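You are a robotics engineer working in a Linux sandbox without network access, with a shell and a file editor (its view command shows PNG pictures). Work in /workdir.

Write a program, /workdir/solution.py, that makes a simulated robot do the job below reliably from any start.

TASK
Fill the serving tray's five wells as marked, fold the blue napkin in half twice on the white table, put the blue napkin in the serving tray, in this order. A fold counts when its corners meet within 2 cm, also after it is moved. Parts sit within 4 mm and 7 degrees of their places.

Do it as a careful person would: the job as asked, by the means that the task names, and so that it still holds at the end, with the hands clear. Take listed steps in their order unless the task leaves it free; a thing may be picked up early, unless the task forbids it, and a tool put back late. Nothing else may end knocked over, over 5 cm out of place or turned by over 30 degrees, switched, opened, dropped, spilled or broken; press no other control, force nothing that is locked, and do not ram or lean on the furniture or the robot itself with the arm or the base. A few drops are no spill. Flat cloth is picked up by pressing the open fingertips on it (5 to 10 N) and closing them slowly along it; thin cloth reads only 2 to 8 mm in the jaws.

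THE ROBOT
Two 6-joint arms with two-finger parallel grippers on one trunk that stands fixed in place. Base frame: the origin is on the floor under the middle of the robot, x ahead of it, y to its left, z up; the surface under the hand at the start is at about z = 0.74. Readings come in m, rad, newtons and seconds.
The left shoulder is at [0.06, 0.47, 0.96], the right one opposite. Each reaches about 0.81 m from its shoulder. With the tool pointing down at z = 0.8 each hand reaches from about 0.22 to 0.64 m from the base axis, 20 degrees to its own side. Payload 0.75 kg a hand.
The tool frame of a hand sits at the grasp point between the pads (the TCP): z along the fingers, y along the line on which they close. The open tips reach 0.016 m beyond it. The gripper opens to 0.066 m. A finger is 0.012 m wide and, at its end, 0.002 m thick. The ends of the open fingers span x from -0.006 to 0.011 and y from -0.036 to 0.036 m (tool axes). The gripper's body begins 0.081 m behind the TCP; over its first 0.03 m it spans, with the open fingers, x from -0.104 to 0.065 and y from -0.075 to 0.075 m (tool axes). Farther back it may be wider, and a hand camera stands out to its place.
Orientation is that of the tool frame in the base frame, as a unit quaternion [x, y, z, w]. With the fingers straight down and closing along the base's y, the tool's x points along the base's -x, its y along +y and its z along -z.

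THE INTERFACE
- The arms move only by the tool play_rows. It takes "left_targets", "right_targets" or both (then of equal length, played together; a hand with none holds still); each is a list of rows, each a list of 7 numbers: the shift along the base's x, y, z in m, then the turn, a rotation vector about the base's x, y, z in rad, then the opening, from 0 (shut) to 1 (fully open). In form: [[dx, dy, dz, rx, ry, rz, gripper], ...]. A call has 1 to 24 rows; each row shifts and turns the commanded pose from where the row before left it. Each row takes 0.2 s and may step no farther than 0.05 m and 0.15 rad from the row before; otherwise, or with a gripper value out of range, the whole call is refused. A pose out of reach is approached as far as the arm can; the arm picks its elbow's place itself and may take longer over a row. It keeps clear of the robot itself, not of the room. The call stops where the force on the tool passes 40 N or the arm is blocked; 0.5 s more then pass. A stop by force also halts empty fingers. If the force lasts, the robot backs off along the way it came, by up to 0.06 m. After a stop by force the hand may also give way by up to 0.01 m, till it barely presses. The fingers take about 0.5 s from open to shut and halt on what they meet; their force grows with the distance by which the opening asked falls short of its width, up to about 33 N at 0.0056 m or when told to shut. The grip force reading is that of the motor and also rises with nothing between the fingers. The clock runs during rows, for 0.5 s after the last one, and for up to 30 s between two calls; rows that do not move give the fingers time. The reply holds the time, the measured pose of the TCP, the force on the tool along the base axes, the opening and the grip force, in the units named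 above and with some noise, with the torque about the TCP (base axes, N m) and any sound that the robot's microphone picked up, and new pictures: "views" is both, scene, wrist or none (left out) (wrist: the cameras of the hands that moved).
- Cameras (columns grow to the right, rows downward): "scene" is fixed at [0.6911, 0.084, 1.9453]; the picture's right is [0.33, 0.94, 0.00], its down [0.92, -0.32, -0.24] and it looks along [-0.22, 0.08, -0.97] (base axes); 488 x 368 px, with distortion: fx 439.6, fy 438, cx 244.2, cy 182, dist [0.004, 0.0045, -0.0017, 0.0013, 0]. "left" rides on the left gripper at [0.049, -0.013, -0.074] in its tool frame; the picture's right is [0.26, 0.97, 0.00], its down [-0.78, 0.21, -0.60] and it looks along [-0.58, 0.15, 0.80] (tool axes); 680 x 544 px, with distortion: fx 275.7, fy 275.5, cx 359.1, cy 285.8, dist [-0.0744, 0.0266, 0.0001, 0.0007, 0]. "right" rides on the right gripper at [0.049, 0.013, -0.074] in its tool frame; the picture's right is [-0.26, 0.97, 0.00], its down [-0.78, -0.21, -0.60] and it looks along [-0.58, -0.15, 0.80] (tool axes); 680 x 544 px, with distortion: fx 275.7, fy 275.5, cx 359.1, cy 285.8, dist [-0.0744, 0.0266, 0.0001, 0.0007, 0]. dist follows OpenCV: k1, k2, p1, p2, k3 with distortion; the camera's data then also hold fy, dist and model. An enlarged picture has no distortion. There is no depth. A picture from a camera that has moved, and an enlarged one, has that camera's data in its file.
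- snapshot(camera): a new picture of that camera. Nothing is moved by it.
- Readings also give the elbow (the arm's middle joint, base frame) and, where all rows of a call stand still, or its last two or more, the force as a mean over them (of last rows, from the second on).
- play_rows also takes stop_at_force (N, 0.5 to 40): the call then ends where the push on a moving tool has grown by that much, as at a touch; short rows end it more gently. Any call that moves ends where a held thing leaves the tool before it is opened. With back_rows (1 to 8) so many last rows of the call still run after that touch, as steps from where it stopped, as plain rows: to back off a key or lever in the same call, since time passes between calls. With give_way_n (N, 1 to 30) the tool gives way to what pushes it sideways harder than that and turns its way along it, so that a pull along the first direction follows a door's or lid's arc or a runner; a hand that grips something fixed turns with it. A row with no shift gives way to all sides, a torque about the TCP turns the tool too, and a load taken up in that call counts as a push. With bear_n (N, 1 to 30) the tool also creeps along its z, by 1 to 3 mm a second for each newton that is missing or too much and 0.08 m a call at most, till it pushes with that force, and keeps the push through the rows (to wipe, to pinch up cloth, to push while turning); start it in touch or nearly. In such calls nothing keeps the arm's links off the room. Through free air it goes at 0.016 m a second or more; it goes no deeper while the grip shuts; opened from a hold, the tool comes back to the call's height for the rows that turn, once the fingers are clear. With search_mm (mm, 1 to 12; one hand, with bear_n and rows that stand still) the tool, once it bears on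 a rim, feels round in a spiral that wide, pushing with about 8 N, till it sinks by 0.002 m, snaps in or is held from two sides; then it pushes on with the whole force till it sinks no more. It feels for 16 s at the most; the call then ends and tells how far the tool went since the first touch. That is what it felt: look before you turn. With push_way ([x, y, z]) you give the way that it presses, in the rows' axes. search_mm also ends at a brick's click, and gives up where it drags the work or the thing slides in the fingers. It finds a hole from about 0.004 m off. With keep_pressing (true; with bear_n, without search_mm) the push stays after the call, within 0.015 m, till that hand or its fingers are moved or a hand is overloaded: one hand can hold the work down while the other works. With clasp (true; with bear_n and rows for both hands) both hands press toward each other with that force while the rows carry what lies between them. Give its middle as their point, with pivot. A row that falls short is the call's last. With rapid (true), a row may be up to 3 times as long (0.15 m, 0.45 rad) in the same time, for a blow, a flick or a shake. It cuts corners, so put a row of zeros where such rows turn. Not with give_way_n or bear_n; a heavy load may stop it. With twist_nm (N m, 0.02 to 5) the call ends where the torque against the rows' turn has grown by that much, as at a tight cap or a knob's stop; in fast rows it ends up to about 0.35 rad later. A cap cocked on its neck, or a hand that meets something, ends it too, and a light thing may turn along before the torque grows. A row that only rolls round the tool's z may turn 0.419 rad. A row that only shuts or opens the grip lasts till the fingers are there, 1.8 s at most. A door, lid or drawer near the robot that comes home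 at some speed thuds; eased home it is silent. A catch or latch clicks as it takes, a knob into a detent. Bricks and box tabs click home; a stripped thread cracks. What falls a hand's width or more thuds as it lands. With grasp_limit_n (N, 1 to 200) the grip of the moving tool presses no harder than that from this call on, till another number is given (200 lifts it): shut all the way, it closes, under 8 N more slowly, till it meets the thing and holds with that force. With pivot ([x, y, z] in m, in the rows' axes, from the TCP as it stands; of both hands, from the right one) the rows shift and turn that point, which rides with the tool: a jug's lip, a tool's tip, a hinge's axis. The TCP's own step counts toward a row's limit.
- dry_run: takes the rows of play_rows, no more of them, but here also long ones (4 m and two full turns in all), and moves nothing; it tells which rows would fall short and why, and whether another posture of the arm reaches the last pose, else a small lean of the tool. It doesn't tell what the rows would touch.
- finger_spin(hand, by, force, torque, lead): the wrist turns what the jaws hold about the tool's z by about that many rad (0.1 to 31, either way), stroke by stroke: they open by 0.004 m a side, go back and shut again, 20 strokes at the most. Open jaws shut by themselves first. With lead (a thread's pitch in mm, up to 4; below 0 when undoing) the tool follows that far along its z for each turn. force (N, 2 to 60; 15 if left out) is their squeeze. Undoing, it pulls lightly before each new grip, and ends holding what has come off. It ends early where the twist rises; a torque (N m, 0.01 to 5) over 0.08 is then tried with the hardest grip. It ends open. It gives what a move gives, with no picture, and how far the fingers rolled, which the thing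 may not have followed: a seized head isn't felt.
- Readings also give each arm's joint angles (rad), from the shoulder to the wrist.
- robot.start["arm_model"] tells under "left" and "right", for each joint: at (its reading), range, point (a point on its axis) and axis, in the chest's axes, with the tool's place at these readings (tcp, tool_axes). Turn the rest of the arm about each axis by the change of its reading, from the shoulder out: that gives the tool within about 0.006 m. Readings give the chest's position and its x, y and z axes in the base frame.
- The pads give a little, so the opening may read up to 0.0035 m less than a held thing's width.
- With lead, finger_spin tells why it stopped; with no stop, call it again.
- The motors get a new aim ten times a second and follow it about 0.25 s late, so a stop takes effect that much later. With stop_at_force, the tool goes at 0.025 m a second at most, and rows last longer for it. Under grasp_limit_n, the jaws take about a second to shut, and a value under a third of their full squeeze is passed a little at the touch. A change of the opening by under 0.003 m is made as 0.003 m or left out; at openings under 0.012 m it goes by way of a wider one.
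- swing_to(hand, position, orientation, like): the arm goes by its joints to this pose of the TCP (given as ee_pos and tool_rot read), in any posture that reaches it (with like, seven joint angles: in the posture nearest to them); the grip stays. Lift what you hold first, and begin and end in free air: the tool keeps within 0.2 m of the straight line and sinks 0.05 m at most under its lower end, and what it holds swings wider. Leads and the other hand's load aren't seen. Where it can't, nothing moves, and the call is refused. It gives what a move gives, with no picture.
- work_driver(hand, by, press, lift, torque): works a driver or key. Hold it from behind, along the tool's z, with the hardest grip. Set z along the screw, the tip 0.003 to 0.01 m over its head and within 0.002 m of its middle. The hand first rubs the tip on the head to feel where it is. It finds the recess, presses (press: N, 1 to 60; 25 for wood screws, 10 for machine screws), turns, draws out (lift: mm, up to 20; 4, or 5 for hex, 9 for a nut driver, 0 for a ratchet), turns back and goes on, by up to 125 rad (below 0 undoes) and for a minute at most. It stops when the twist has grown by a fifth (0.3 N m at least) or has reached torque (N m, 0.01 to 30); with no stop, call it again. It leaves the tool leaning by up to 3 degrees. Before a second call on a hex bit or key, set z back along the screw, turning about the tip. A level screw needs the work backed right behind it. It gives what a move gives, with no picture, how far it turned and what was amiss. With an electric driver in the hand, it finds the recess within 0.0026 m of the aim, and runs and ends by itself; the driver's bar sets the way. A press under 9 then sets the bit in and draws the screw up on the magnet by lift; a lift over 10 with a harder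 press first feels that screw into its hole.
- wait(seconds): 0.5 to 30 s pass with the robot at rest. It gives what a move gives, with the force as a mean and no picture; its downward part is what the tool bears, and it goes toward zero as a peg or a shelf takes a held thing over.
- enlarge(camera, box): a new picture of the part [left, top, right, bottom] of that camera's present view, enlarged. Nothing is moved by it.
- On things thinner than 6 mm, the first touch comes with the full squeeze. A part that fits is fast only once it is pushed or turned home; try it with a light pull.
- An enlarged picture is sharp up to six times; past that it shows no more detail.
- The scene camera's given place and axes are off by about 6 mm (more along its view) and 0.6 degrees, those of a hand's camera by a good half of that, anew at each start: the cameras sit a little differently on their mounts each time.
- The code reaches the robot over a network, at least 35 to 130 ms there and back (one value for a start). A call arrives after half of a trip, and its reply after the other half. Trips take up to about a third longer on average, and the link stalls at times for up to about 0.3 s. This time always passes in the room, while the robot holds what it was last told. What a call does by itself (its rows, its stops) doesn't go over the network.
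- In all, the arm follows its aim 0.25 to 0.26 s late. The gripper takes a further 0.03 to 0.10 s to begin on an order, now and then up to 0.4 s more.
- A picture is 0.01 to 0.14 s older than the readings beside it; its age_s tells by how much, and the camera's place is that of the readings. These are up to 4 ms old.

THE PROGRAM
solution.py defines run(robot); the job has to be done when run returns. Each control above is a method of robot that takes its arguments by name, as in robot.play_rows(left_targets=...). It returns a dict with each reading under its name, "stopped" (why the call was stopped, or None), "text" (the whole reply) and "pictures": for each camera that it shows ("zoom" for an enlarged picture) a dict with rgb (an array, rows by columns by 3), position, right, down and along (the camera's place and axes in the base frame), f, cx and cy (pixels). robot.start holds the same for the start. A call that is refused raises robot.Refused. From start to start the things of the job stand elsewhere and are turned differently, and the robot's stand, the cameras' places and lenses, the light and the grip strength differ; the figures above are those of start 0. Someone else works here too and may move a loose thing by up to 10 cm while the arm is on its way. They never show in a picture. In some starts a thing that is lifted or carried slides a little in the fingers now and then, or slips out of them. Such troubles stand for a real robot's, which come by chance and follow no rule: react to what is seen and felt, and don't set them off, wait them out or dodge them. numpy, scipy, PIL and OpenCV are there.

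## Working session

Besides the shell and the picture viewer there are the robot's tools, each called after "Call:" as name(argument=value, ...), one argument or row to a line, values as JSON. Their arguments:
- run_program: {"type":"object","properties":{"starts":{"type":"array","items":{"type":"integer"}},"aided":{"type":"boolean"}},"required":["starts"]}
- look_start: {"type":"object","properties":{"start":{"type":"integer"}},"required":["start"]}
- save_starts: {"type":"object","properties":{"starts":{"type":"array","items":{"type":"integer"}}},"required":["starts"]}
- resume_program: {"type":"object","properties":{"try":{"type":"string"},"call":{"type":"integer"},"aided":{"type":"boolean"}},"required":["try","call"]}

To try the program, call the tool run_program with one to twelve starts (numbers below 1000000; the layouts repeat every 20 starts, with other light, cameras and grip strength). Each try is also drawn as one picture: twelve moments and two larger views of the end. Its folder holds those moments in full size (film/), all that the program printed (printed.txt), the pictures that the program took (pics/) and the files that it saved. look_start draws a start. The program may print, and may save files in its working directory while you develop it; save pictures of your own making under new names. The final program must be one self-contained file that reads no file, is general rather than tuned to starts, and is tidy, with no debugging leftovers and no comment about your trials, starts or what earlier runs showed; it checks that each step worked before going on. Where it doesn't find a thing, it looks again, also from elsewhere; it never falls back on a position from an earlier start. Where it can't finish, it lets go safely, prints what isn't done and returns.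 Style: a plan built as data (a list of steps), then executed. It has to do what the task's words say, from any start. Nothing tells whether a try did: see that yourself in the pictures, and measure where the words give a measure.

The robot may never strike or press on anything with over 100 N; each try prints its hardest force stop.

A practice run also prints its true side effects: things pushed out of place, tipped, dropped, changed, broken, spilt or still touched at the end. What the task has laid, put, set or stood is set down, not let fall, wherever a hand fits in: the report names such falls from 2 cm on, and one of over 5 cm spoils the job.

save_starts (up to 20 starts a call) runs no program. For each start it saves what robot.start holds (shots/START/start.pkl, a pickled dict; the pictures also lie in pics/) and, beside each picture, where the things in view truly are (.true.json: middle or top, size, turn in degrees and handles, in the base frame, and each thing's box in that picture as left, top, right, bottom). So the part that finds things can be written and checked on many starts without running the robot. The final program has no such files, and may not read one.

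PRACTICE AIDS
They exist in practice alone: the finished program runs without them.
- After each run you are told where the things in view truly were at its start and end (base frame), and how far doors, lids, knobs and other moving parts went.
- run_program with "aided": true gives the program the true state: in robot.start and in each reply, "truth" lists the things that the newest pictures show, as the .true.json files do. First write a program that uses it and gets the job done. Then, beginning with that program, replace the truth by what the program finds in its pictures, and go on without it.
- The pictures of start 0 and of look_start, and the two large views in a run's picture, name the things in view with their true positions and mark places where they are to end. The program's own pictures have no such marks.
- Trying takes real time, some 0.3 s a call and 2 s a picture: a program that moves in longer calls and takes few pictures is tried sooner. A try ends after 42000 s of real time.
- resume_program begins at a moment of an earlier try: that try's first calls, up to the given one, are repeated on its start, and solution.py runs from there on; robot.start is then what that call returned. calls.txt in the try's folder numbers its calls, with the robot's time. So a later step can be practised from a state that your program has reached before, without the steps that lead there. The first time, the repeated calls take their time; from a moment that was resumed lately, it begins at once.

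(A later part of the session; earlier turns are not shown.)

```bash
cd /workdir && sed -n 1747,2269p solution.py
```

```text
# ---------------------------------------------------------------- taking hold of cloth

# A pinch: the tool's pose and opening as the fingertips meet the table, and its pose at each width while they shut.
Pinch = namedtuple("Pinch", "tool opening at")


def astride(arm, point, yaw, opening, spare=0.012):
    """A pinch in which both fingers gather the cloth toward the point between them."""
    tool = tip_at(point, pointing_down(yaw))
    tool = arm.leaning(tool, tool[:3, 1], spare)
    return Pinch(tool, opening, lambda width: tool)


def nip(anchor, outward, opening, axes, tilt, lag):
    """A pinch in which one finger stays on the cloth at the anchor and the other one sweeps the border up against it.

    The hand tilts, so that the sweeping finger keeps to the bare table.
    """
    tilted = turn(np.cross(UP, outward) * tilt)

    def at(width):
        swept = width - lag * min(1, (opening - width) / 0.018)
        sweeper = on_table(anchor) + outward * swept + UP * 0.006 * abs(axes[2, 0])
        return tip_at(sweeper - tilted @ outward * width / 2, tilted @ axes[:3, :3])

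    return Pinch(at(opening), opening, at)


def backed_off(arm, tool):
    return arm.leaning(raised(tool @ pose(-0.05 * UP), 0.045), tool[:3, 1], 0.006)


def lift_off(body, arms):
    body.move({arm: [raised(arm.tool, 0.025), backed_off(arm, arm.tool)] for arm in arms}, step=0.025)


def press(body, edges, pinches, force, hover, tries=1, **options):
    """Presses the open fingertips on the cloth; False if the hand cameras do not find its edges where they were.

    With more than one try, a hand that lands off its place or with one finger higher is set down anew.
    """
    body.travel({arm: [cruising(arm, arm.tool), backed_off(arm, each.tool)] for arm, each in pinches.items()},
                {arm: each.opening for arm, each in pinches.items()}, views="wrist")
    goals = {}
    for arm, each in pinches.items():
        if arm.take_bearings(body.hand_view(arm), lambda eye: edges, 0.002 * (hover > 0.02)) is None:
            return False
        out = level(arm.bearing(each.tool[:3, 3]))
        give = np.r_[-(0.0004 + 0.00045 * force) * out, 0.009 * np.cross(UP, out)]
        goals[arm] = raised(nudged(each.tool, give, apply(each.tool, TIP)), hover)
    for left_over in range(tries)[::-1]:
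        body.travel(goals)
        body.play({arm: [arm.reading_for(goal)] * (6 + int(hover / 0.003)) for arm, goal in goals.items()},
                  bear_n=force, push_way=DOWN, views="wrist", **options)
        for arm, goal in list(goals.items()):
            tool = pinches[arm].tool
            error = np.r_[(apply(arm.tool, TIP) - apply(tool, TIP)) * [1, 1, 0], gap(tool, arm.tool)[3:]]
            goals[arm] = nudged(goal, -0.8 * error, apply(goal, TIP))
            if abs(error[:3] @ tool[:3, 1]) < 0.002 and abs(error[3:] @ np.cross(UP, tool[:3, 1])) < 0.0095:
                del goals[arm]
        if not goals or not left_over:
            return True
        lift_off(body, goals)


def drag(body, edges, holds, shift, force):
    """Presses the open fingertips on the cloth and draws it along by the shift, or till it is taut."""
    if press(body, edges, holds, force, 0.012):
        ways = {arm: straight(arm.aim, pose(shift) @ arm.aim, 0.006) for arm in holds}
        body.play(ways, bear_n=force, push_way=DOWN)
        lift_off(body, holds)


def pinch(body, edges, pinches, force, hover, tries=1, is_sound=lambda: True):
    """Shuts the pressed fingertips along the cloth; False, with the cloth let go, if a hold is empty or not sound."""
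    def sweep(shares):
        widths = {arm: np.r_[np.linspace(each.opening, 0.013, 11), np.zeros(4)][shares]
                  for arm, each in pinches.items()}
        ways = {arm: [nudged(arm.aim, gap(each.at(arm.opening), each.at(width))) for width in widths[arm]]
                for arm, each in pinches.items()}
        body.play(ways, widths, bear_n=force, push_way=DOWN, views="wrist")

    if not press(body, edges, pinches, force, hover, tries):
        return False
    sweep(np.arange(1, 15))
    missed = [arm for arm in pinches if arm.width < THINNEST_HOLD]
    if missed:
        lift_off(body, missed)
    elif is_sound():
        return True
    pinches = {arm: each for arm, each in pinches.items() if arm not in missed}
    if pinches:
        sweep(np.arange(10, -1, -1))
        lift_off(body, pinches)
    return False


def check_hold(arms):
    if min(arm.width for arm in arms) < THINNEST_HOLD:
        raise Trouble("the napkin has slipped out of the fingers")


def let_go(body, arm, outward, opening, way_off=((0, 0.03), (0, 0.08))):
    """Opens the hand so that the finger on the cloth's side stays and the held tail can fall outward.

    Then the hand leaves by these steps outward and up.
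    """
    apart = arm.tool[:3, 1] * np.sign(arm.tool[:3, 1] @ outward)
    widths = np.linspace(0.014, opening, 4)
    tools = [pose(arm.tool[:3, 3] + apart * width / 2, arm.tool) for width in widths]
    body.play({arm: [arm.reading_for(tool) for tool in tools]}, {arm: widths}, views="wrist")
    away = [arm.leaning(pose(out * outward + height * UP) @ tools[-1], spare=0.004) for out, height in way_off]
    body.move({arm: away}, step=0.015, views="wrist")


# ---------------------------------------------------------------- the first fold

CREASE_X, HANGING = 0.364, 0.1575
SCOOP_WAYS = np.radians([-42, -50, -86])
SCOOP_LEAN, SCOOP_OPENING, SCOOP_HEIGHT, HOLD_LEAN = np.radians(57), 0.055, 0.005, np.radians(47)


def scooping(tip, way, lean, opening):
    """The tool with one finger under the other and the lower one's tip at this point, leant along the heading way."""
    tilt = turn(np.cross(level(way), UP) * lean)
    return tip_at(tip + tilt @ level(way) * opening / 2, tilt @ pointing_down(way - np.pi / 2))


def lower_tip(arm):
    return apply(arm.tool, TIP - Y * arm.width / 2)


def draw_clear(body, tray, cloth):
    """Draws the open napkin to the right if it lies too near the tray for the left hand; True if it lay clear."""
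    arm, (frame, _) = body.right, cloth.box()
    side = cloth.border(frame[:3, 3], frame[:3, 1])
    hand = apply(astride(body.left, side - 0.024 * frame[:3, 1], heading(-frame[:3, 1]), 0.05).tool, hand_points(0.05))
    for way in np.arange(0, 0.12, 0.01):
        if min(tray.clearance(points - way * Y) for points in (hand, cloth.outline)) > 0.018 + 0.015 * (way > 0):
            break
    hold = astride(arm, cloth.border(frame[:3, 3], -frame[:3, 1]) + 0.035 * frame[:3, 1], heading(frame[:3, 1]), 0.062)
    if way:
        drag(body, cloth.edges, {arm: hold}, -(way + 0.008) * Y, 4)
    return not way


def gathered_evenly(body, frame):
    """False if a side of the pinched napkin is too short: what has slid under the fingers would shorten a layer."""
    with suppress(Trouble):
        cloth, ways = see_napkin(body, 0.0015), np.outer([-1, 1], frame[:3, 0])
        for side in (0.155, -0.155):
            ends = np.array([cloth.border(apply(frame, side * Y), way, 0.01) for way in ways])
            if cloth.lightness_at(ends + 0.008 * ways).min() > 0.6 and np.linalg.norm(ends[1] - ends[0]) < 0.317:
                return False
    return True


def smooth(body, cloth):
    """Draws one half of the open napkin away from the other, so that a ridge between them flattens out."""
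    frame, _ = cloth.box()
    way = frame[:3, 0] * np.sign(0.46 - frame[0, 3])
    points = {arm: apply(frame, -0.145 * arm.hand * Y) + 0.08 * way for arm in body.arms.values()}
    holds = {arm: astride(arm, point, arm.bearing(point), 0.05, 0.06) for arm, point in points.items()}
    drag(body, cloth.edges, holds, 0.055 * way, 4)


def take_sides(body, tray, weave):
    """Pinches the open napkin at the middles of its left and right side; returns the two pinches."""
    rumpled = False
    for attempt in range(12):
        park(body, body.arms.values(), attempt % 2)
        try:
            cloth = see_napkin(body, 0.0015)
            if rumpled:
                rumpled = False
                smooth(body, cloth)
                continue
            if attempt < 3 and not draw_clear(body, tray, cloth):
                continue
            weave.learn(cloth)
        except Trouble:
            continue
        points = {body.left: weave.at(0.003, HALF_SIDE - 0.023), body.right: weave.at(0, 0.018 - HALF_SIDE)}
        line = points[body.left] - points[body.right]
        pinches = {arm: astride(arm, point, heading(line * arm.hand), 0.047) for arm, point in points.items()}
        if pinch(body, cloth.edges, pinches, 4, 0.01, 4, lambda: attempt > 5 or gathered_evenly(body, weave.frame)):
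            return pinches
        rumpled = True
    raise Trouble("the open napkin is not found or not caught")


def crease_end(arm, tray):
    """How far to the left the folded napkin can be held, with room for the hand to lie low along its end."""
    def hand(ahead, way, lean=SCOOP_LEAN, opening=SCOOP_OPENING):
        tool = scooping(np.array([CREASE_X + ahead, 0.17 * ahead, TABLE_Z + 0.004]), way, lean, opening)
        return apply(tool, np.r_[hand_points(opening), arm.wrist + grid(*[[-0.04, 0, 0.04]] * 3)])

    points = np.concatenate([hand(0, SCOOP_WAYS[0]), hand(0.04, SCOOP_WAYS[1]), hand(0.085, SCOOP_WAYS[1]),
                             *[hand(0.13, way) for way in np.linspace(*SCOOP_WAYS[1:], 4)],
                             hand(0.13, SCOOP_WAYS[2], HOLD_LEAN, 0)])
    return next((y for y in np.arange(0.045, -0.04, -0.005) if tray.clearance(points + y * Y) > 0.016), -0.04)


def fold_once(body, tray, weave):
    """Hangs the napkin by the middles of its sides and lays it down doubled, with the crease toward the robot.

    The left hand turns its wrist over on the way, and stays with its lower finger under the crease's end.
    """
    left, right = body.left, body.right
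    spots = {arm: each.tool for arm, each in take_sides(body, tray, weave).items()}
    origin = flat(apply(spots[left], TIP), heading(apply(spots[left], TIP) - apply(spots[right], TIP)) - np.pi / 2)
    left_y = crease_end(left, tray)

    def hands(frame):
        return {arm: arm.leaning(frame @ inverse(origin) @ spot, spare=0.012) for arm, spot in spots.items()}

    def above(ahead, height, roll=0.0):
        return pose([CREASE_X + ahead, left_y, TABLE_Z + height] + left.shift * [1, 1, 0], turn(-Y * roll))

    body.travel({arm: raised(arm.tool, 0.04) for arm in spots}, step=0.02)
    run = 1.18 * HANGING + 0.03
    top, start = pose(origin[:3, 3] - 0.02 * X + UP * (HANGING + 0.024), origin), above(run, HANGING + 0.024, 0.13)
    frames = [between(origin, top, 0.5)] + [between(top, start, share) for share in np.linspace(0, 1, 5)]
    poses = [hands(frame) for frame in frames]
    body.move({arm: [each[arm] for each in poses] for arm in spots}, step=0.025, rest=2, views="wrist")
    check_hold(spots)
    frames = [start]
    for frame in (above(run / 2 + 0.015, HANGING / 2 + 0.02, 0.2), above(0.03, 0.018, 0.26), above(0, 0.009, 0.26)):
        frames += straight(frames[-1], frame, 0.018)
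    poses = [hands(frame) for frame in frames]
    tips = np.array([apply(each[left], TIP) for each in poses])
    last = left.reading_for(scooping(tips[-1], SCOOP_WAYS[0], np.radians(44), 0), -1)
    tips += np.linspace(apply(left.aim, TIP) - tips[0], apply(last, TIP) - tips[-1], len(tips))
    wrist = left.angles_for(last, -1)[3:]
    way = left.wrist_way(left.angles_for(left.aim), [wrist[0], 0.2, wrist[2]], [tips[0]] * 10)
    body.play({left: way + way[-1:]})
    over = left.wrist_way(left.angles_for(way[-1], 1), [wrist[0], -0.2, wrist[2]], [tips[0]] * 2)[-1]
    body.swing(left, over, -1)
    way = left.wrist_way(left.angles_for(over, -1), wrist, tips[1:])
    body.play({left: way + way[-1:], right: [right.reading_for(each[right]) for each in poses[1:]]}, views="wrist")
    check_hold(spots)
    if left.angles[4] > 0:
        raise Trouble("the left wrist did not stay turned over")
    body.move({right: raised(right.tool, 0.003)}, {right: 0.02}, rest=1)
    away = [hands(above(*place))[right] for place in ((-0.022, 0.02, 0.13), (-0.03, 0.05), (-0.02, 0.1))]
    body.move({right: away}, step=0.025)
    strip = see_strip(body, weave)
    borders = [strip.border(weave.at(0.06, y), way * weave.frame[:3, 0]) for y in (-0.14, 0.1) for way in (-1, 1)]
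    sides = apply(inverse(weave.frame), borders)
    if np.ptp(sides[:, 0]) > HALF_SIDE + 0.035:
        raise Trouble("the corners of the first fold do not meet")


def see_strip(body, weave):
    """Looks at the napkin folded once, with the right hand out of the way, and finds the frame of its upper layer."""
    for place in (0, 1):
        park(body, [body.right], place)
        try:
            strip = see_napkin(body, 0.0035)
            frame, sides = strip.box()
            guess = frame @ pose([sides[0] / 2 - HALF_SIDE - 0.004, 0, 0])
            weave.follow(strip, guess, lambda threads: threads[:, 0] > 0.05)
            return strip
        except Trouble:
            if place:
                raise


def flat_edges(strip, weave, left_end):
    """The edges of the upper layer's squares where it lies flat, up to this far to the left."""
    local = apply(inverse(weave.frame), strip.edges.points)
    return strip.edges[(local[:, 0] > 0.04) & (local[:, 1] < left_end)]


# ---------------------------------------------------------------- the second fold

OPEN_TAIL = 0.036
NIP_DEPTHS, NIP_WAY, NIP_LEAN = (0.027, 0.032, 0.029, 0.036, 0.032, 0.04), np.radians(32), np.radians(44)

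# Stretches of the way down as the end is laid over. A place tells how far short of its goal and how high the left hand
# is, then how far ahead of it and above it the right hand is. That one leaves slack, or the lower layer would turn.
LAY_OVER = (((0.145, 0.156, -0.011, -0.008), (0.052, 0.07, 0.0, 0.003)),
            ((0.027, 0.046, -0.002, 0.008),),
            ((0.002, 0.022, -0.004, 0.012), (-0.002, 0.014, -0.005, 0.014)))
WAY_OFF_CORNER = ((0.008, 0.008), (0.017, 0.018), (0.028, 0.03), (0.04, 0.05), (0.045, 0.08))


def take_open_corner(body, tray, weave):
    """Slides the left hand's lower finger along under the strip's end and shuts on both layers near the open corner.

    The right hand holds the strip down meanwhile.
    """
    arm, opening = body.left, SCOOP_OPENING
    for _ in range(3):
        strip = see_strip(body, weave)
        pin = astride(body.right, weave.at(0.1, -0.03), heading(weave.frame[:3, 1]), 0.06)
        if press(body, flat_edges(strip, weave, 0.13), {body.right: pin}, 3, 0.012, keep_pressing=True):
            break
    frame = weave.frame
    first, (plough, last) = SCOOP_WAYS[0], SCOOP_WAYS[1:] + heading(frame[:3, 0])
    start = lower_tip(arm)
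    low = on_table(start) + UP * SCOOP_HEIGHT + 0.006 * level(first)
    goal = weave.at(HALF_SIDE - 0.042, HALF_SIDE - 0.023) + UP * SCOOP_HEIGHT
    shares = np.linspace(0.2, 1, 5)
    tools = [scooping(start + (low - start) * share, first, np.radians(44 + 13 * share ** 2), opening * share)
             for share in shares]
    widths = [0.0, *np.maximum(opening * shares, 0.013)]
    body.play({arm: [arm.reading_for(tool) for tool in tools + tools[-1:]]}, {arm: widths}, views="wrist")
    arm.correct()
    turned = low + 0.3 * (goal - low) + 0.35 * frame[:3, 1] * ((goal - low) @ frame[:3, 1])
    tools = [scooping(low + share * (turned - low), first + share * (plough - first), SCOOP_LEAN, opening)
             for share in shares]
    tools += [scooping(tip, plough, SCOOP_LEAN, opening) for tip in ((turned + goal) / 2, goal)]
    body.glide(arm, tools, 0.008, views="wrist")
    tools = [scooping(goal, way, SCOOP_LEAN, opening) for way in np.linspace(plough, last, 8)[1:]]
    body.glide(arm, tools, 0.01, views="wrist")
    widths, shares = [*np.linspace(opening, 0.013, 5)[1:], 0.0, 0.0, 0.0], np.array([0.3, 0.55, 0.8, 1, 1, 1, 1])
    rises, leans = shares * (0.011 - SCOOP_HEIGHT), SCOOP_LEAN + shares * (HOLD_LEAN - SCOOP_LEAN)
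    tools = [scooping(goal + UP * rise, last, lean, width) for rise, lean, width in zip(rises, leans, widths)]
    body.play({arm: [arm.reading_for(tool) for tool in tools]}, {arm: widths}, views="wrist")
    lift_off(body, [body.right])
    check_hold([arm])


def take_closed_corner(body, weave):
    """Nips the crease's left end with the right hand; returns where the nipped place lay, and how far from the end."""
    arm = body.right
    for depth in NIP_DEPTHS:
        strip = see_strip(body, weave)
        across, along = weave.frame[:3, 0], weave.frame[:3, 1]
        anchor = strip.border(weave.at(0, HALF_SIDE - 0.045), -across) + 0.025 * across + (0.045 - depth) * along
        outward = level(heading(along) + NIP_WAY)
        hold = nip(anchor, outward, depth + 0.023, pointing_down(heading(outward) - np.pi / 2, NIP_LEAN), 0.035, 0.0035)
        if pinch(body, flat_edges(strip, weave, 0.12), {arm: hold}, 3, 0.016):
            body.move({arm: tip_at(anchor + 0.004 * across + 0.04 * UP, hold.tool)}, step=0.015, rest=1, views="wrist")
            if arm.width > THINNEST_HOLD + 0.0003:
                return anchor, depth
            body.move({arm: tip_at(anchor + 0.01 * UP, hold.tool)}, step=0.015)
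            let_go(body, arm, outward, 0.04)
    raise Trouble("the napkin's closed corner is not caught")


def fold_again(body, tray, weave):
    """Lifts the strip's left end by both corners, draws the strip along, and lays that end over on the other one."""
    left, right = body.left, body.right
    see_strip(body, weave)
    held = (weave.at(HALF_SIDE, HALF_SIDE) - apply(left.tool, TIP)) @ weave.frame[:3, :3]
    anchor, depth = take_closed_corner(body, weave)
    tips = {right: anchor, left: on_table(apply(left.tool, TIP))}
    across = weave.frame[:3, 0]
    origin = flat(tips[left], heading(across))
    holds = {arm: inverse(origin) @ tip_at(tip + (arm is right) * 0.002 * across, arm.tool)
             for arm, tip in tips.items()}

    def carry(frames, step, leads=((0, 0),) * 3, **options):
        """Takes both holds through the frames, the right one ahead and higher by the leads."""
        goals = {arm: [arm.leaning(frame @ pose(np.r_[0, -lead, rise] * (arm is right)) @ hold, spare=0.004)
                       for frame, (lead, rise) in zip(frames, leads)] for arm, hold in holds.items()}
        body.travel(goals, step=step, **options)
        check_hold(holds)

    def laid(back, height):
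        corner = flat(weave.at(HALF_SIDE, -HALF_SIDE), heading(weave.frame[:3, 0]))
        return corner @ pose([-held[0] - 0.001, OPEN_TAIL + back, height])

    carry([origin @ pose([0, 0, 0.05])], 0.02, views="wrist")
    top = pose([origin[0, 3], 0.14 + left.shift[1], TABLE_Z + 0.19])
    carry([origin @ pose([0, 0.01, 0.11]), top], 0.025, [(0, -0.008)] * 2, views="wrist")
    drawn = see_napkin(body, 0.0035)
    end = drawn.outline[drawn.outline[:, 1] < drawn.outline[:, 1].min() + 0.06]
    guess = flat([end[:, 0].max() - HALF_SIDE - 0.003, end[:, 1].min() + HALF_SIDE + 0.005], 0.0)
    weave.follow(drawn, guess, lambda threads: (threads[:, 0] > 0.05) & (threads[:, 1] < -0.06))
    holds[right][:2, 3] += [-0.005, depth - OPEN_TAIL - apply(inverse(origin), anchor)[1]]
    for places, step in zip(LAY_OVER, (0.02, 0.012, 0.012)):
        carry([laid(*place[:2]) for place in places], step, [place[2:] for place in places], views="both")
    let_go(body, right, -weave.frame[:3, 1], 0.044)
    park(body, [right])
    let_go(body, left, -weave.frame[:3, 1], 0.046, WAY_OFF_CORNER)
    body.move({left: left.leaning(top @ holds[left], spare=0.004)})
    body.swing(left, left.reading_for(pose([0.36, 0.25, 1.0], pointing_down(-1.6)), 1), 1)
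    see_square(body, 0.0)


def see_square(body, floor):
    """Looks at the napkin with the hands out of the way, and makes sure that it lies folded to a quarter."""
    for place in (0, 1):
        park(body, body.arms.values(), place)
        try:
            square = see_napkin(body, floor + 0.007)
            if abs(square.box()[1] - HALF_SIDE).max() > 0.038:
                raise Trouble("the napkin does not lie folded with its corners together")
            return square
        except Trouble:
            if place:
                raise


# ---------------------------------------------------------------- laying the napkin in the tray

SPINE_DEPTHS, TOWED_LENGTH = (0.032, 0.033, 0.037, 0.042), 0.135


def towing(start, end):
    """Frames for a hand that tows a flat thing from lying behind the frame start to lying behind the frame end."""
    tails = [apply(start, -TOWED_LENGTH * Y), apply(end, -(TOWED_LENGTH + 0.06) * Y)]
    length = np.linalg.norm(tails[1] - tails[0])
    curve = CubicHermiteSpline([0, length], tails, [start[:3, 1], end[:3, 1]])
    frames = [flat(curve(way), heading(curve(way, 1)) - np.pi / 2) @ pose(TOWED_LENGTH * Y)
              for way in np.arange(0.006, length, 0.012)]
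    return frames + straight(frames[-1], end, 0.012)


def towing_heights(tray, frames):
    """How high the napkin's leading edge has to be at each frame to pass over the rim and the parts."""
    ways = np.r_[0, np.cumsum(np.linalg.norm(np.diff([frame[:3, 3] for frame in frames], axis=0), axis=1))]
    needs = np.full(len(frames), 0.062)
    for index, frame in enumerate(frames):
        for part in tray.tops:
            aside, ahead, height = apply(inverse(frame), tray.top(part)[:3, 3])
            if abs(aside) < 0.095 + part.radius and abs(ahead) < 0.025 + part.radius:
                needs[index] = max(needs[index], height + 0.04)
    heights = (needs - 0.7 * abs(ways - ways[:, None])).max(1)
    return np.minimum(heights, np.minimum(0.035 + 1.2 * ways, FLOOR_TOP + 0.012 + 0.9 * (ways[-1] - ways)))


def crosses_wells(tray):
    """Whether the row of wells lies to the right of the bay, so that the napkin has to pass over it."""
    return tray.frame[1, 1] < -np.sqrt(0.5)


def bay_frame(tray):
    """The frame of the napkin's place in the tray, with y along the side of the tray that runs to the left.

    A napkin that passes over the wells keeps away from the tall glass.
    """
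    middle = apply(tray.frame, BAY_MIDDLE + 0.035 * X * crosses_wells(tray))
    return flat(middle, wrap(4 * heading(tray.frame[:3, 0])) / 4)


def lay_in_tray(body, tray):
    """Nips the folded napkin by its spine, lifts that over the rim and tows the rest after it into the tray."""
    arm = body.left
    for depth in SPINE_DEPTHS:
        tray.survey(body)
        square = see_square(body, 0.0)
        frame, _ = square.box()
        ahead = frame[:3, 1]
        anchor = square.border(frame[:3, 3], ahead, 0.03) - depth * ahead
        hold = nip(anchor, ahead, depth + 0.018, astride(arm, anchor, heading(ahead) - np.pi / 2, 0).tool, 0.157, 0.005)
        if pinch(body, square.edges[(square.edges.points - anchor) @ ahead < -0.01], {arm: hold}, 4, 0.022):
            break
    else:
        raise Trouble("the folded napkin is not caught")
    start = flat(apply(arm.tool, TIP), heading(ahead) - np.pi / 2)
    frames = towing(start, bay_frame(tray) @ pose(Y * ((anchor - frame[:3, 3]) @ ahead + 0.012)))
    tools = [arm.leaning(tip_at(apply(each, UP * height), each @ pose(axes=pointing_down(0))), spare=0.008)
             for each, height in zip(frames, towing_heights(tray, frames))]
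    tools = [raised(arm.tool, 0.02)] + tools
    for way in np.array_split(np.arange(len(tools)), 4):
        body.travel({arm: [tools[index] for index in way]}, step=0.02, views="both")
        check_hold([arm])
    let_go(body, arm, frames[-1][:3, 1], 0.04)


def straighten(body, tray, part):
    """If the napkin has left the shaker leaning in its well, closes the fingers loosely round it, which rights it."""
    if not crosses_wells(tray):
        return
    arm, top, way = body.left, tray.seat(part), -tray.frame[:3, 1]
    tools = [holding(part, top, pointing_down(heading(way) + side * np.pi / 2)) for side in (-1, 1)]
    tool = arm.leaning(min(tools, key=lambda tool: abs(arm.angles_for(tool)[5])), way, 0.012)
    aside = pose(0.01 * way) @ tool
    for _ in range(3):
        body.travel({arm: [cruising(arm, arm.tool), cruising(arm, tool), raised(aside, 0.045)]},
                    {arm: FULL_OPENING}, views="wrist")
        view = tray.look(body, arm) or body.hand_view(arm)
        if refine_top(view, part, top, np.eye(6)[:2], 0.003, close_match)[1] > FAIR_MATCH:
            return
        body.travel({arm: aside}, step=0.012)
        body.travel({arm: tool}, {arm: 2 * part.radius + 0.003}, step=0.003, views="wrist")
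        body.grip({arm: wide_opening(part)}, rows=2)


def check_tray(body, tray):
    """Looks whether the parts are still in their wells and the napkin lies flat within the rim."""
    tray.survey(body)
    square = see_square(body, FLOOR_TOP)
    local = apply(inverse(tray.frame), square.outline) - BAY_MIDDLE
    if len(tray.seated) < len(PARTS):
        raise Trouble("a part has left its well")
    if (abs(local[:, :2]) - BAY_HALF).max() > 0.015:
        raise Trouble("the napkin lies over the tray's rim")


# ---------------------------------------------------------------- the plan

Step = namedtuple("Step", "what action things")


def make_plan():
    weave = Weave()
    return [Step("find the tray and its parts", get_bearings, ()),
            *[Step(f"stand the {part.name} in its well", fill_well, (part,)) for part in PARTS],
            Step("fold the napkin in half", fold_once, (weave,)),
            Step("take the folded napkin's open corner", take_open_corner, (weave,)),
            Step("fold the napkin in half again", fold_again, (weave,)),
            Step("lay the napkin in the tray", lay_in_tray, ()),
            *[Step(f"see that the {part.name} still stands upright", straighten, (part,)) for part in (SALT, PEPPER)],
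            Step("check the filled tray", check_tray, ())]


def run(robot):
    """Works through the plan; whatever stops a step, the hands let go and what is left undone is printed."""
    body, tray, plan = Body(robot), Tray(), make_plan()
    for index, step in enumerate(plan):
        try:
            step.action(body, tray, *step.things)
        except Exception as trouble:
            print(f"Stopped: {trouble}.\nNot done: {'; '.join(each.what for each in plan[index:])}.")
            with suppress(Trouble, robot.Refused):
                stand_down(body)
            return
        print(f"Done: {step.what}.")
```

```bash
cd /workdir && cat dev/build.sh; echo ------; cat dev/e22.py; echo ------; cat src/z_dev.py; echo ------; cat dev/b.py; echo -----; cat dev/jq.py; echo ----; cat dev/jl.py
```

```text
#!/bin/bash
cd /workdir; cat src/[a-y]_*.py src/z_dev.py "$@" > solution.py; python3 -m py_compile solution.py && python3 -c "
import runpy; m=runpy.run_path('solution.py'); assert 'run' in m and 'trial' in m; print('built')"
------
def nip_trial(body, tray, weave):
    V["depths"] = V["depths"][:V.get("tries", 1)]
    try: take_closed_corner(body, weave); print("CAUGHT", round(1e3 * body.right.width, 1))
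    except Trouble as t: print("MISSED", t)
def trial(robot): drive(robot, lambda s: {})
------


# ---- development aids
import time, os, pickle
np.set_printoptions(precision=1, suppress=True, linewidth=200)
T0 = time.time()
CALLS = [0]
TRUTH = {}
LOG = open("log.txt", "w") if "runs" in os.getcwd() else None
def say(*a): print(*a, file=LOG, flush=True)
def note(*a): say("   ", *a)
def trace(body, reply, plans):
    odd = [l for l in reply["text"].split("\n") if not l.startswith(("left_", "right_", "chest", "t:")) and "joints allow" not in l]
    o = f'[{CALLS[0]}] t={reply["t"]:.1f} ({time.time()-T0:.0f})'
    for arm in plans: o += f' | {arm.name[0]} {1e3*arm.tool[:3,3]} e{1e3*gap(arm.aim,arm.reading)[:3]} F{arm.force.round()} w{1e3*arm.width:.1f}'
    say(o, *odd, reply["stopped"] or "")
class Spy:
    def __init__(s, robot):
        s._r = robot; s.start = robot.start; s.Refused = robot.Refused; s.log = [("start", {}, robot.start)]; s._see(robot.start)
    def _see(s, r):
        seen = set()
        for t in r.get("truth") or []:
            if t["name"] not in seen: TRUTH[t["name"]] = t; seen.add(t["name"])
    def __getattr__(s, name):
        def call(**k):
            r = getattr(s._r, name)(**k); CALLS[0] += 1; s._see(r)
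            if LOG: pickle.dump((name, k, {a: b for a, b in r.items() if a != "pictures"}), open("calls.pkl", "ab"))
            return r
        return call
def keep(kind, view, part, top, across=None, path="kept.pkl"):
    if LOG or path != "kept.pkl": pickle.dump(dict(kind=kind, call=CALLS[0], part=part.name, camera=view.camera.copy(), top=top, across=across, hidden=cv2.imencode(".png", view.hidden)[1], truth=next((t for n, t in TRUTH.items() if part.name in n and "label" not in n and "well" not in n and "tilt" in t), None)), open(path, "ab"))
def nap(tag=""):
    t = TRUTH.get("blue napkin")
    if t is None: return
    c = np.array(t["own_corners"]); d = lambda i, j: round(1e3 * np.linalg.norm(c[i] - c[j]))
    say("    NAPKIN", tag, (1e3 * c).round().astype(int).tolist(), t["top_z"], t["lies_open"], "d03 d12 d01 d23 d02 d13", d(0, 3), d(1, 2), d(0, 1), d(2, 3), d(0, 2), d(1, 3)); return c
def start_number():
    import re
    return int(re.search(r"start(\d+)", os.getcwd()).group(1))
V = {}
SEEN = [np.eye(3)[:2]]
def corners(): return np.array(TRUTH["blue napkin"]["own_corners"])
def seen_corners():
    c = corners(); return np.c_[np.c_[c[:, :2], np.ones(4)] @ SEEN[0].T, c[:, 2]]
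def similar(a, b):
    a, b = a @ [1, 1j], b @ [1, 1j]; k = np.vdot(a - a.mean(), b - b.mean()) / np.vdot(a - a.mean(), a - a.mean()); t = b.mean() - k * a.mean()
    return np.array([[k.real, -k.imag, t.real], [k.imag, k.real, t.imag]])
def map_truth(weave):
    if not TRUTH: return
    seen = weave.at(HALF_SIDE * np.array([-1, -1, 1, 1]), HALF_SIDE * np.array([1, -1, -1, 1]))[:, :2]
    SEEN[0] = similar(corners()[:, :2], seen)
    note("truth map residual", 1e3 * (seen_corners()[:, :2] - seen).ravel())
def ints(x): return np.round(1e3 * np.asarray(x)).astype(int).tolist()
def state(tag, arm, goal, frame):
    if not TRUTH: return
    axes = frame[:3, :3].T
    say("AT", tag, "tip off", ints(axes @ (lower_tip(arm) - goal)), "corners from goal", ints((seen_corners() - on_table(goal)) @ axes.T), "top", TRUTH["blue napkin"]["top_z"], "w", round(1e3 * arm.width, 1))
def spread(tag, frame=np.eye(4)):
    if not TRUTH: return
    c = seen_corners(); w = np.linalg.norm(c[:, None] - c, axis=2).max()
    say("SPREAD", tag, round(1e3 * w), ints((c - on_table(c[1:3].mean(0))) @ frame[:3, :3]), "at", ints(c[1:3].mean(0)[:2]), "top", TRUTH["blue napkin"]["top_z"], TRUTH["blue napkin"]["lies_open"])
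def hands(body):
    B = np.r_[HAND_BOXES, [[[-0.027, -0.06, -0.068], [0.027, 0.06, -0.04]]]]; P = np.concatenate([grid(*np.linspace(lo, hi, 5).T) for lo, hi in B]); a, b = body.left.tool, body.right.tool
    note("hands", round(1e3 * min(box_distance(apply(inverse(a) @ b, P), B), box_distance(apply(inverse(b) @ a, P), B))), ints(apply(b, TIP) - apply(a, TIP)), np.degrees(body.left.angles[3:]).round(), np.degrees(body.right.angles[3:]).round())
def run(robot):
    try: trial(robot)
    except Trouble as t: say("TROUBLE", t)
    except Exception:
        import traceback; say("CRASH", traceback.format_exc())
        if LOG is None: raise
class Keeper(pickle.Pickler):
    def persistent_id(s, o):
        if isinstance(o, Spy): return "robot"
        if isinstance(o, Part): return "part:" + o.name
        if isinstance(o, type) and globals().get(o.__name__) is o and o.__module__ == Part.__module__: return "class:" + o.__name__
def checkpoint(path, index, body, tray, weave):
    body.overview._blurred = {}
    with open(path, "wb") as f: Keeper(f).dump((index, body, tray, weave, SEEN[0], CALLS[0], dict(TRUTH)))
def restore(path, spy):
    class Loader(pickle.Unpickler):
        def persistent_load(s, p):
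            return spy if p == "robot" else next(x for x in PARTS if x.name == p[5:]) if p.startswith("part:") else globals()[p[6:]]
    index, body, tray, weave, SEEN[0], CALLS[0], truth = Loader(open(path, "rb")).load()
    TRUTH.update(truth)
    return index, body, tray, weave
def drive(robot, variant, skip=lambda step: False):
    """The whole plan, or a queued job (dev/jobs/START_*.json: run, call, V, do) from a checkpoint."""
    import glob, json
    s = start_number(); spy = Spy(robot); plan = make_plan(); first = 0; job = None
    V.update(json.load(open("/workdir/dev/V.json")))
    if robot.start["t"] > 0:
        for f in sorted(glob.glob(f"/workdir/dev/jobs/{s}_*.json")):
            try: os.rename(f, f + ".taken"); job = json.load(open(f + ".taken")); break
            except OSError: pass
        first, body, tray, weave = restore(f"/workdir/runs/{job['run']}_start{s}/ck_{job['call']}.pkl", spy)
        plan = [step._replace(things=(weave,)) if step.things and isinstance(step.things[0], Weave) else step for step in plan]
        V.update(job["V"]); say("JOB", job)
        if job.get("do"): return globals()[job["do"]](body, tray, weave)
    else:
        if LOG: pickle.dump(robot.start, open("start.pkl", "wb"))
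        body, tray, weave = Body(spy), Tray(), plan[6].things[0]; V.update(variant(s))
    say("VARIANT", V)
    for index, step in list(enumerate(plan))[first:(job or {}).get("until")]:
        if not job and skip(step): continue
        say("STEP", step.what, CALLS[0])
        if LOG and not job: checkpoint(f"ck_{CALLS[0]}.pkl", index, body, tray, weave)
        try: step.action(body, tray, *step.things)
        except Trouble as t:
            if step.action is not fill_well: raise
            say("TROUBLE", t)
    say("DONE")
------
"""batch summary: b.py RUN..."""
import sys,re,glob,ast
for run in sys.argv[1:]:
  for d in sorted(glob.glob(f'/workdir/runs/{run}_start*'),key=lambda x:int(x.split('start')[-1])):
    t=open(d+'/log.txt').read(); s=d.split('start')[-1]
    def sp(tag):
        m=re.findall(r'SPREAD '+tag+r' (\d+) (\[\[.*?\]\])',t)
        if not m: return '-'
        c=ast.literal_eval(m[-1][1]); return f"{m[-1][0]:>3} ({c[0][0]:3d},{c[0][1]:3d} {c[3][0]:3d},{c[3][1]:3d} |{c[1][1]})"
    k=re.search(r"'kind': '(\S+)'",t); w=re.findall(r'closed left.*WIDTH (\S+)',t[t.rfind('STEP lay the'):])
    turn=re.findall(r'CORNER.* turn (\S+)',t)
    print(s,k and k.group(1),'f1',sp('fold1')[4:],'turn',*turn[-1:],'rest',sp('left off'),'w',*w,'END',sp('END'),*re.findall(r'TROUBLE.*|CRASH.*',t))
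-----
"""queue lay-path jobs: jq.py RUN START CALL UNTIL name ..."""
import sys, json, time
P={
'B':[[(145,156,-11,-8),(52,70,0,-3)],[(27,46,-1,-1.5)],[(2,22,-2,0),(-2,14,-3,0)]],
'H':[[(145,156,-11,-8),(52,70,0,3)],[(27,46,-2,8)],[(2,22,-4,12),(-2,14,-5,14)]],
'S':[[(145,156,-11,-8),(52,70,-4,-3)],[(27,46,-8,-1.5)],[(2,22,-11,0),(-2,14,-12,0)]],
'T':[[(145,156,-11,-8),(90,122,-5,-5),(42,76,0,-3)],[(18,48,-1,-1.5)],[(2,24,-2,0),(-2,14,-3,0)]],
'L':[[(145,156,-11,-8),(62,62,0,-3)],[(32,34,-1,-1.5)],[(8,18,-2,0),(-2,14,-3,0)]],
}
try: exec(open('/workdir/dev/paths.py').read())
except OSError: pass
def variant(name):
    kind,*opts=name.split('+'); V={'kind':name,'path':[[[v/1e3 for v in p] for p in g] for g in P[kind]]}
    for o in opts: k,_,x=o.partition('='); V[k]=float(x) if x else 1
    return V
if __name__=='__main__':
    run,s,call,until=sys.argv[1:5]
    for name in sys.argv[5:]:
        json.dump({'run':run,'call':int(call),'V':variant(name),'until':int(until)},open(f'/workdir/dev/jobs/{s}_{time.time():.4f}.json','w')); time.sleep(0.002)
----
"""summary of job logs: jl.py DIR..."""
import sys,re,ast
for d in sys.argv[1:]:
    t=open(d+'/log.txt').read()
    print('==',d[5:],*re.findall(r"'kind': '(\S+)'",t)[:1],'yaw0',*re.findall(r'\n    yaw (\S{1,4})',t),'wr',*re.findall(r'closed right.*WIDTH (\S+)',t)[-1:])
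    t=t[t.find('AT drawn'):]
    for l in t.split('\n'):
        m=re.match(r'AT (half|sub|laid) tip off (\[.*?\]) corners from goal (\[\[.*\]\])',l)
        if m: print('  ',m.group(1),'tip',m.group(2),end=' ')
        elif re.match(r'CORNER|SPREAD (left off|END)|TROUBLE|CRASH',l): print(l[:110])
        elif re.match(r'\s+(square|stack|closed left)',l): print(l[:90])
```

```bash
cd /workdir && cat dev/V.json && diff -r src dev/src_069 && dev/build.sh dev/e22.py && grep -n "note(\|say(\|spread(\|state(\|nap(" src/f_fold.py src/g_carry.py | cut -c1-260
```

```text
{}
built
src/f_fold.py:60:            note("pressed", arm.name, 1e3 * (apply(arm.tool, TIP) - apply(tool, TIP)), np.degrees(error[3:]))
src/f_fold.py:74:        for arm, each in holds.items(): note("dragged", arm.name, 1e3 * (apply(arm.tool, TIP) - apply(each.tool, TIP)))
src/f_fold.py:90:    for arm, each in pinches.items(): note("closed", arm.name, 1e3 * (apply(arm.tool, TIP) - apply(each.at(0), TIP)), np.degrees(gap(each.at(0), arm.tool)[3:]), "WIDTH", round(1e3 * arm.width, 1))
src/f_fold.py:91:    nap("closed")
src/f_fold.py:99:        sweep(np.arange(10, -1, -1)); nap("undone")
src/f_fold.py:118:    nap("opened")
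src/f_fold.py:148:    note("draw clear", way)
src/f_fold.py:160:            ends = np.array([cloth.border(apply(frame, side * Y), way, 0.01) for way in ways]); say("GATHERED", ints(np.linalg.norm(ends[1] - ends[0])), cloth.lightness_at(ends + 0.008 * ways))
src/f_fold.py:173:    drag(body, cloth.edges, holds, 0.055 * way, 4); nap("smoothed")
src/f_fold.py:191:            note("take_sides", t)
src/f_fold.py:222:    left_y = crease_end(left, tray); note("left_y", left_y)
src/f_fold.py:236:    nap("hanging")
src/f_fold.py:252:    nap("laid")
src/f_fold.py:260:    spread("fold1", weave.frame)
src/f_fold.py:263:    note("sides", ints(sides[:, 0]))
src/f_fold.py:318:    state("pinned", arm, low, frame)
src/f_fold.py:324:    state("open", arm, low, frame)
src/f_fold.py:331:    state("slid", arm, goal, frame)
src/f_fold.py:334:    state("round", arm, goal, frame)
src/f_fold.py:339:    state("shut", arm, goal, frame)
src/f_fold.py:351:        state("seen", body.left, weave.at(HALF_SIDE, HALF_SIDE), weave.frame)
src/f_fold.py:357:            note("test lift", round(1e3 * arm.width, 1))
src/f_fold.py:369:    held = (weave.at(HALF_SIDE, HALF_SIDE) - apply(left.tool, TIP)) @ weave.frame[:3, :3]; note("held", ints(held))
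src/f_fold.py:396:    state("drawn", left, weave.at(HALF_SIDE, -HALF_SIDE), weave.frame); note("yaw", np.degrees(heading(weave.frame[:3, 0])), np.degrees(heading(across)))
src/f_fold.py:400:    state("laid", left, weave.at(HALF_SIDE, -HALF_SIDE), weave.frame)
src/f_fold.py:404:    spread("left off", weave.frame)
src/f_fold.py:415:            square = see_napkin(body, floor + 0.007); note("square", ints(square.box()[1]))
src/g_carry.py:50:        square = see_square(body, 0.0); spread("before carry")
src/g_carry.py:51:        frame, _ = square.box(); note("stack", ints(frame[:2, 3]), ints(square.box()[1]), np.degrees(heading(frame[:3, 0])))
src/g_carry.py:63:    note("room", round(1e3 * min(tray.clearance(apply(tool, hand_points(0))) for tool in tools[:-3])), ints(towing_heights(tray, frames)))
src/g_carry.py:66:        body.travel({arm: [tools[index] for index in way]}, step=0.02, views="both"); spread("towing")
src/g_carry.py:82:        view = tray.look(body, arm) or body.hand_view(arm); say("UPRIGHT?", part.name, [round(refine_top(view, part, top, np.eye(6)[:2], 0.003, m)[1], 2) for m in (top_match, close_match)], TRUTH and [t["tilt"] for n, t in TRUTH.items() if n.
src/g_carry.py:93:    square = see_square(body, FLOOR_TOP); spread("END")
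src/g_carry.py:95:    say("FINAL seated", len(tray.seated), "margins", ints(BAY_HALF + local.min(0)[:2]), ints(BAY_HALF - local.max(0)[:2]), "sides", ints(square.box()[1]))
```

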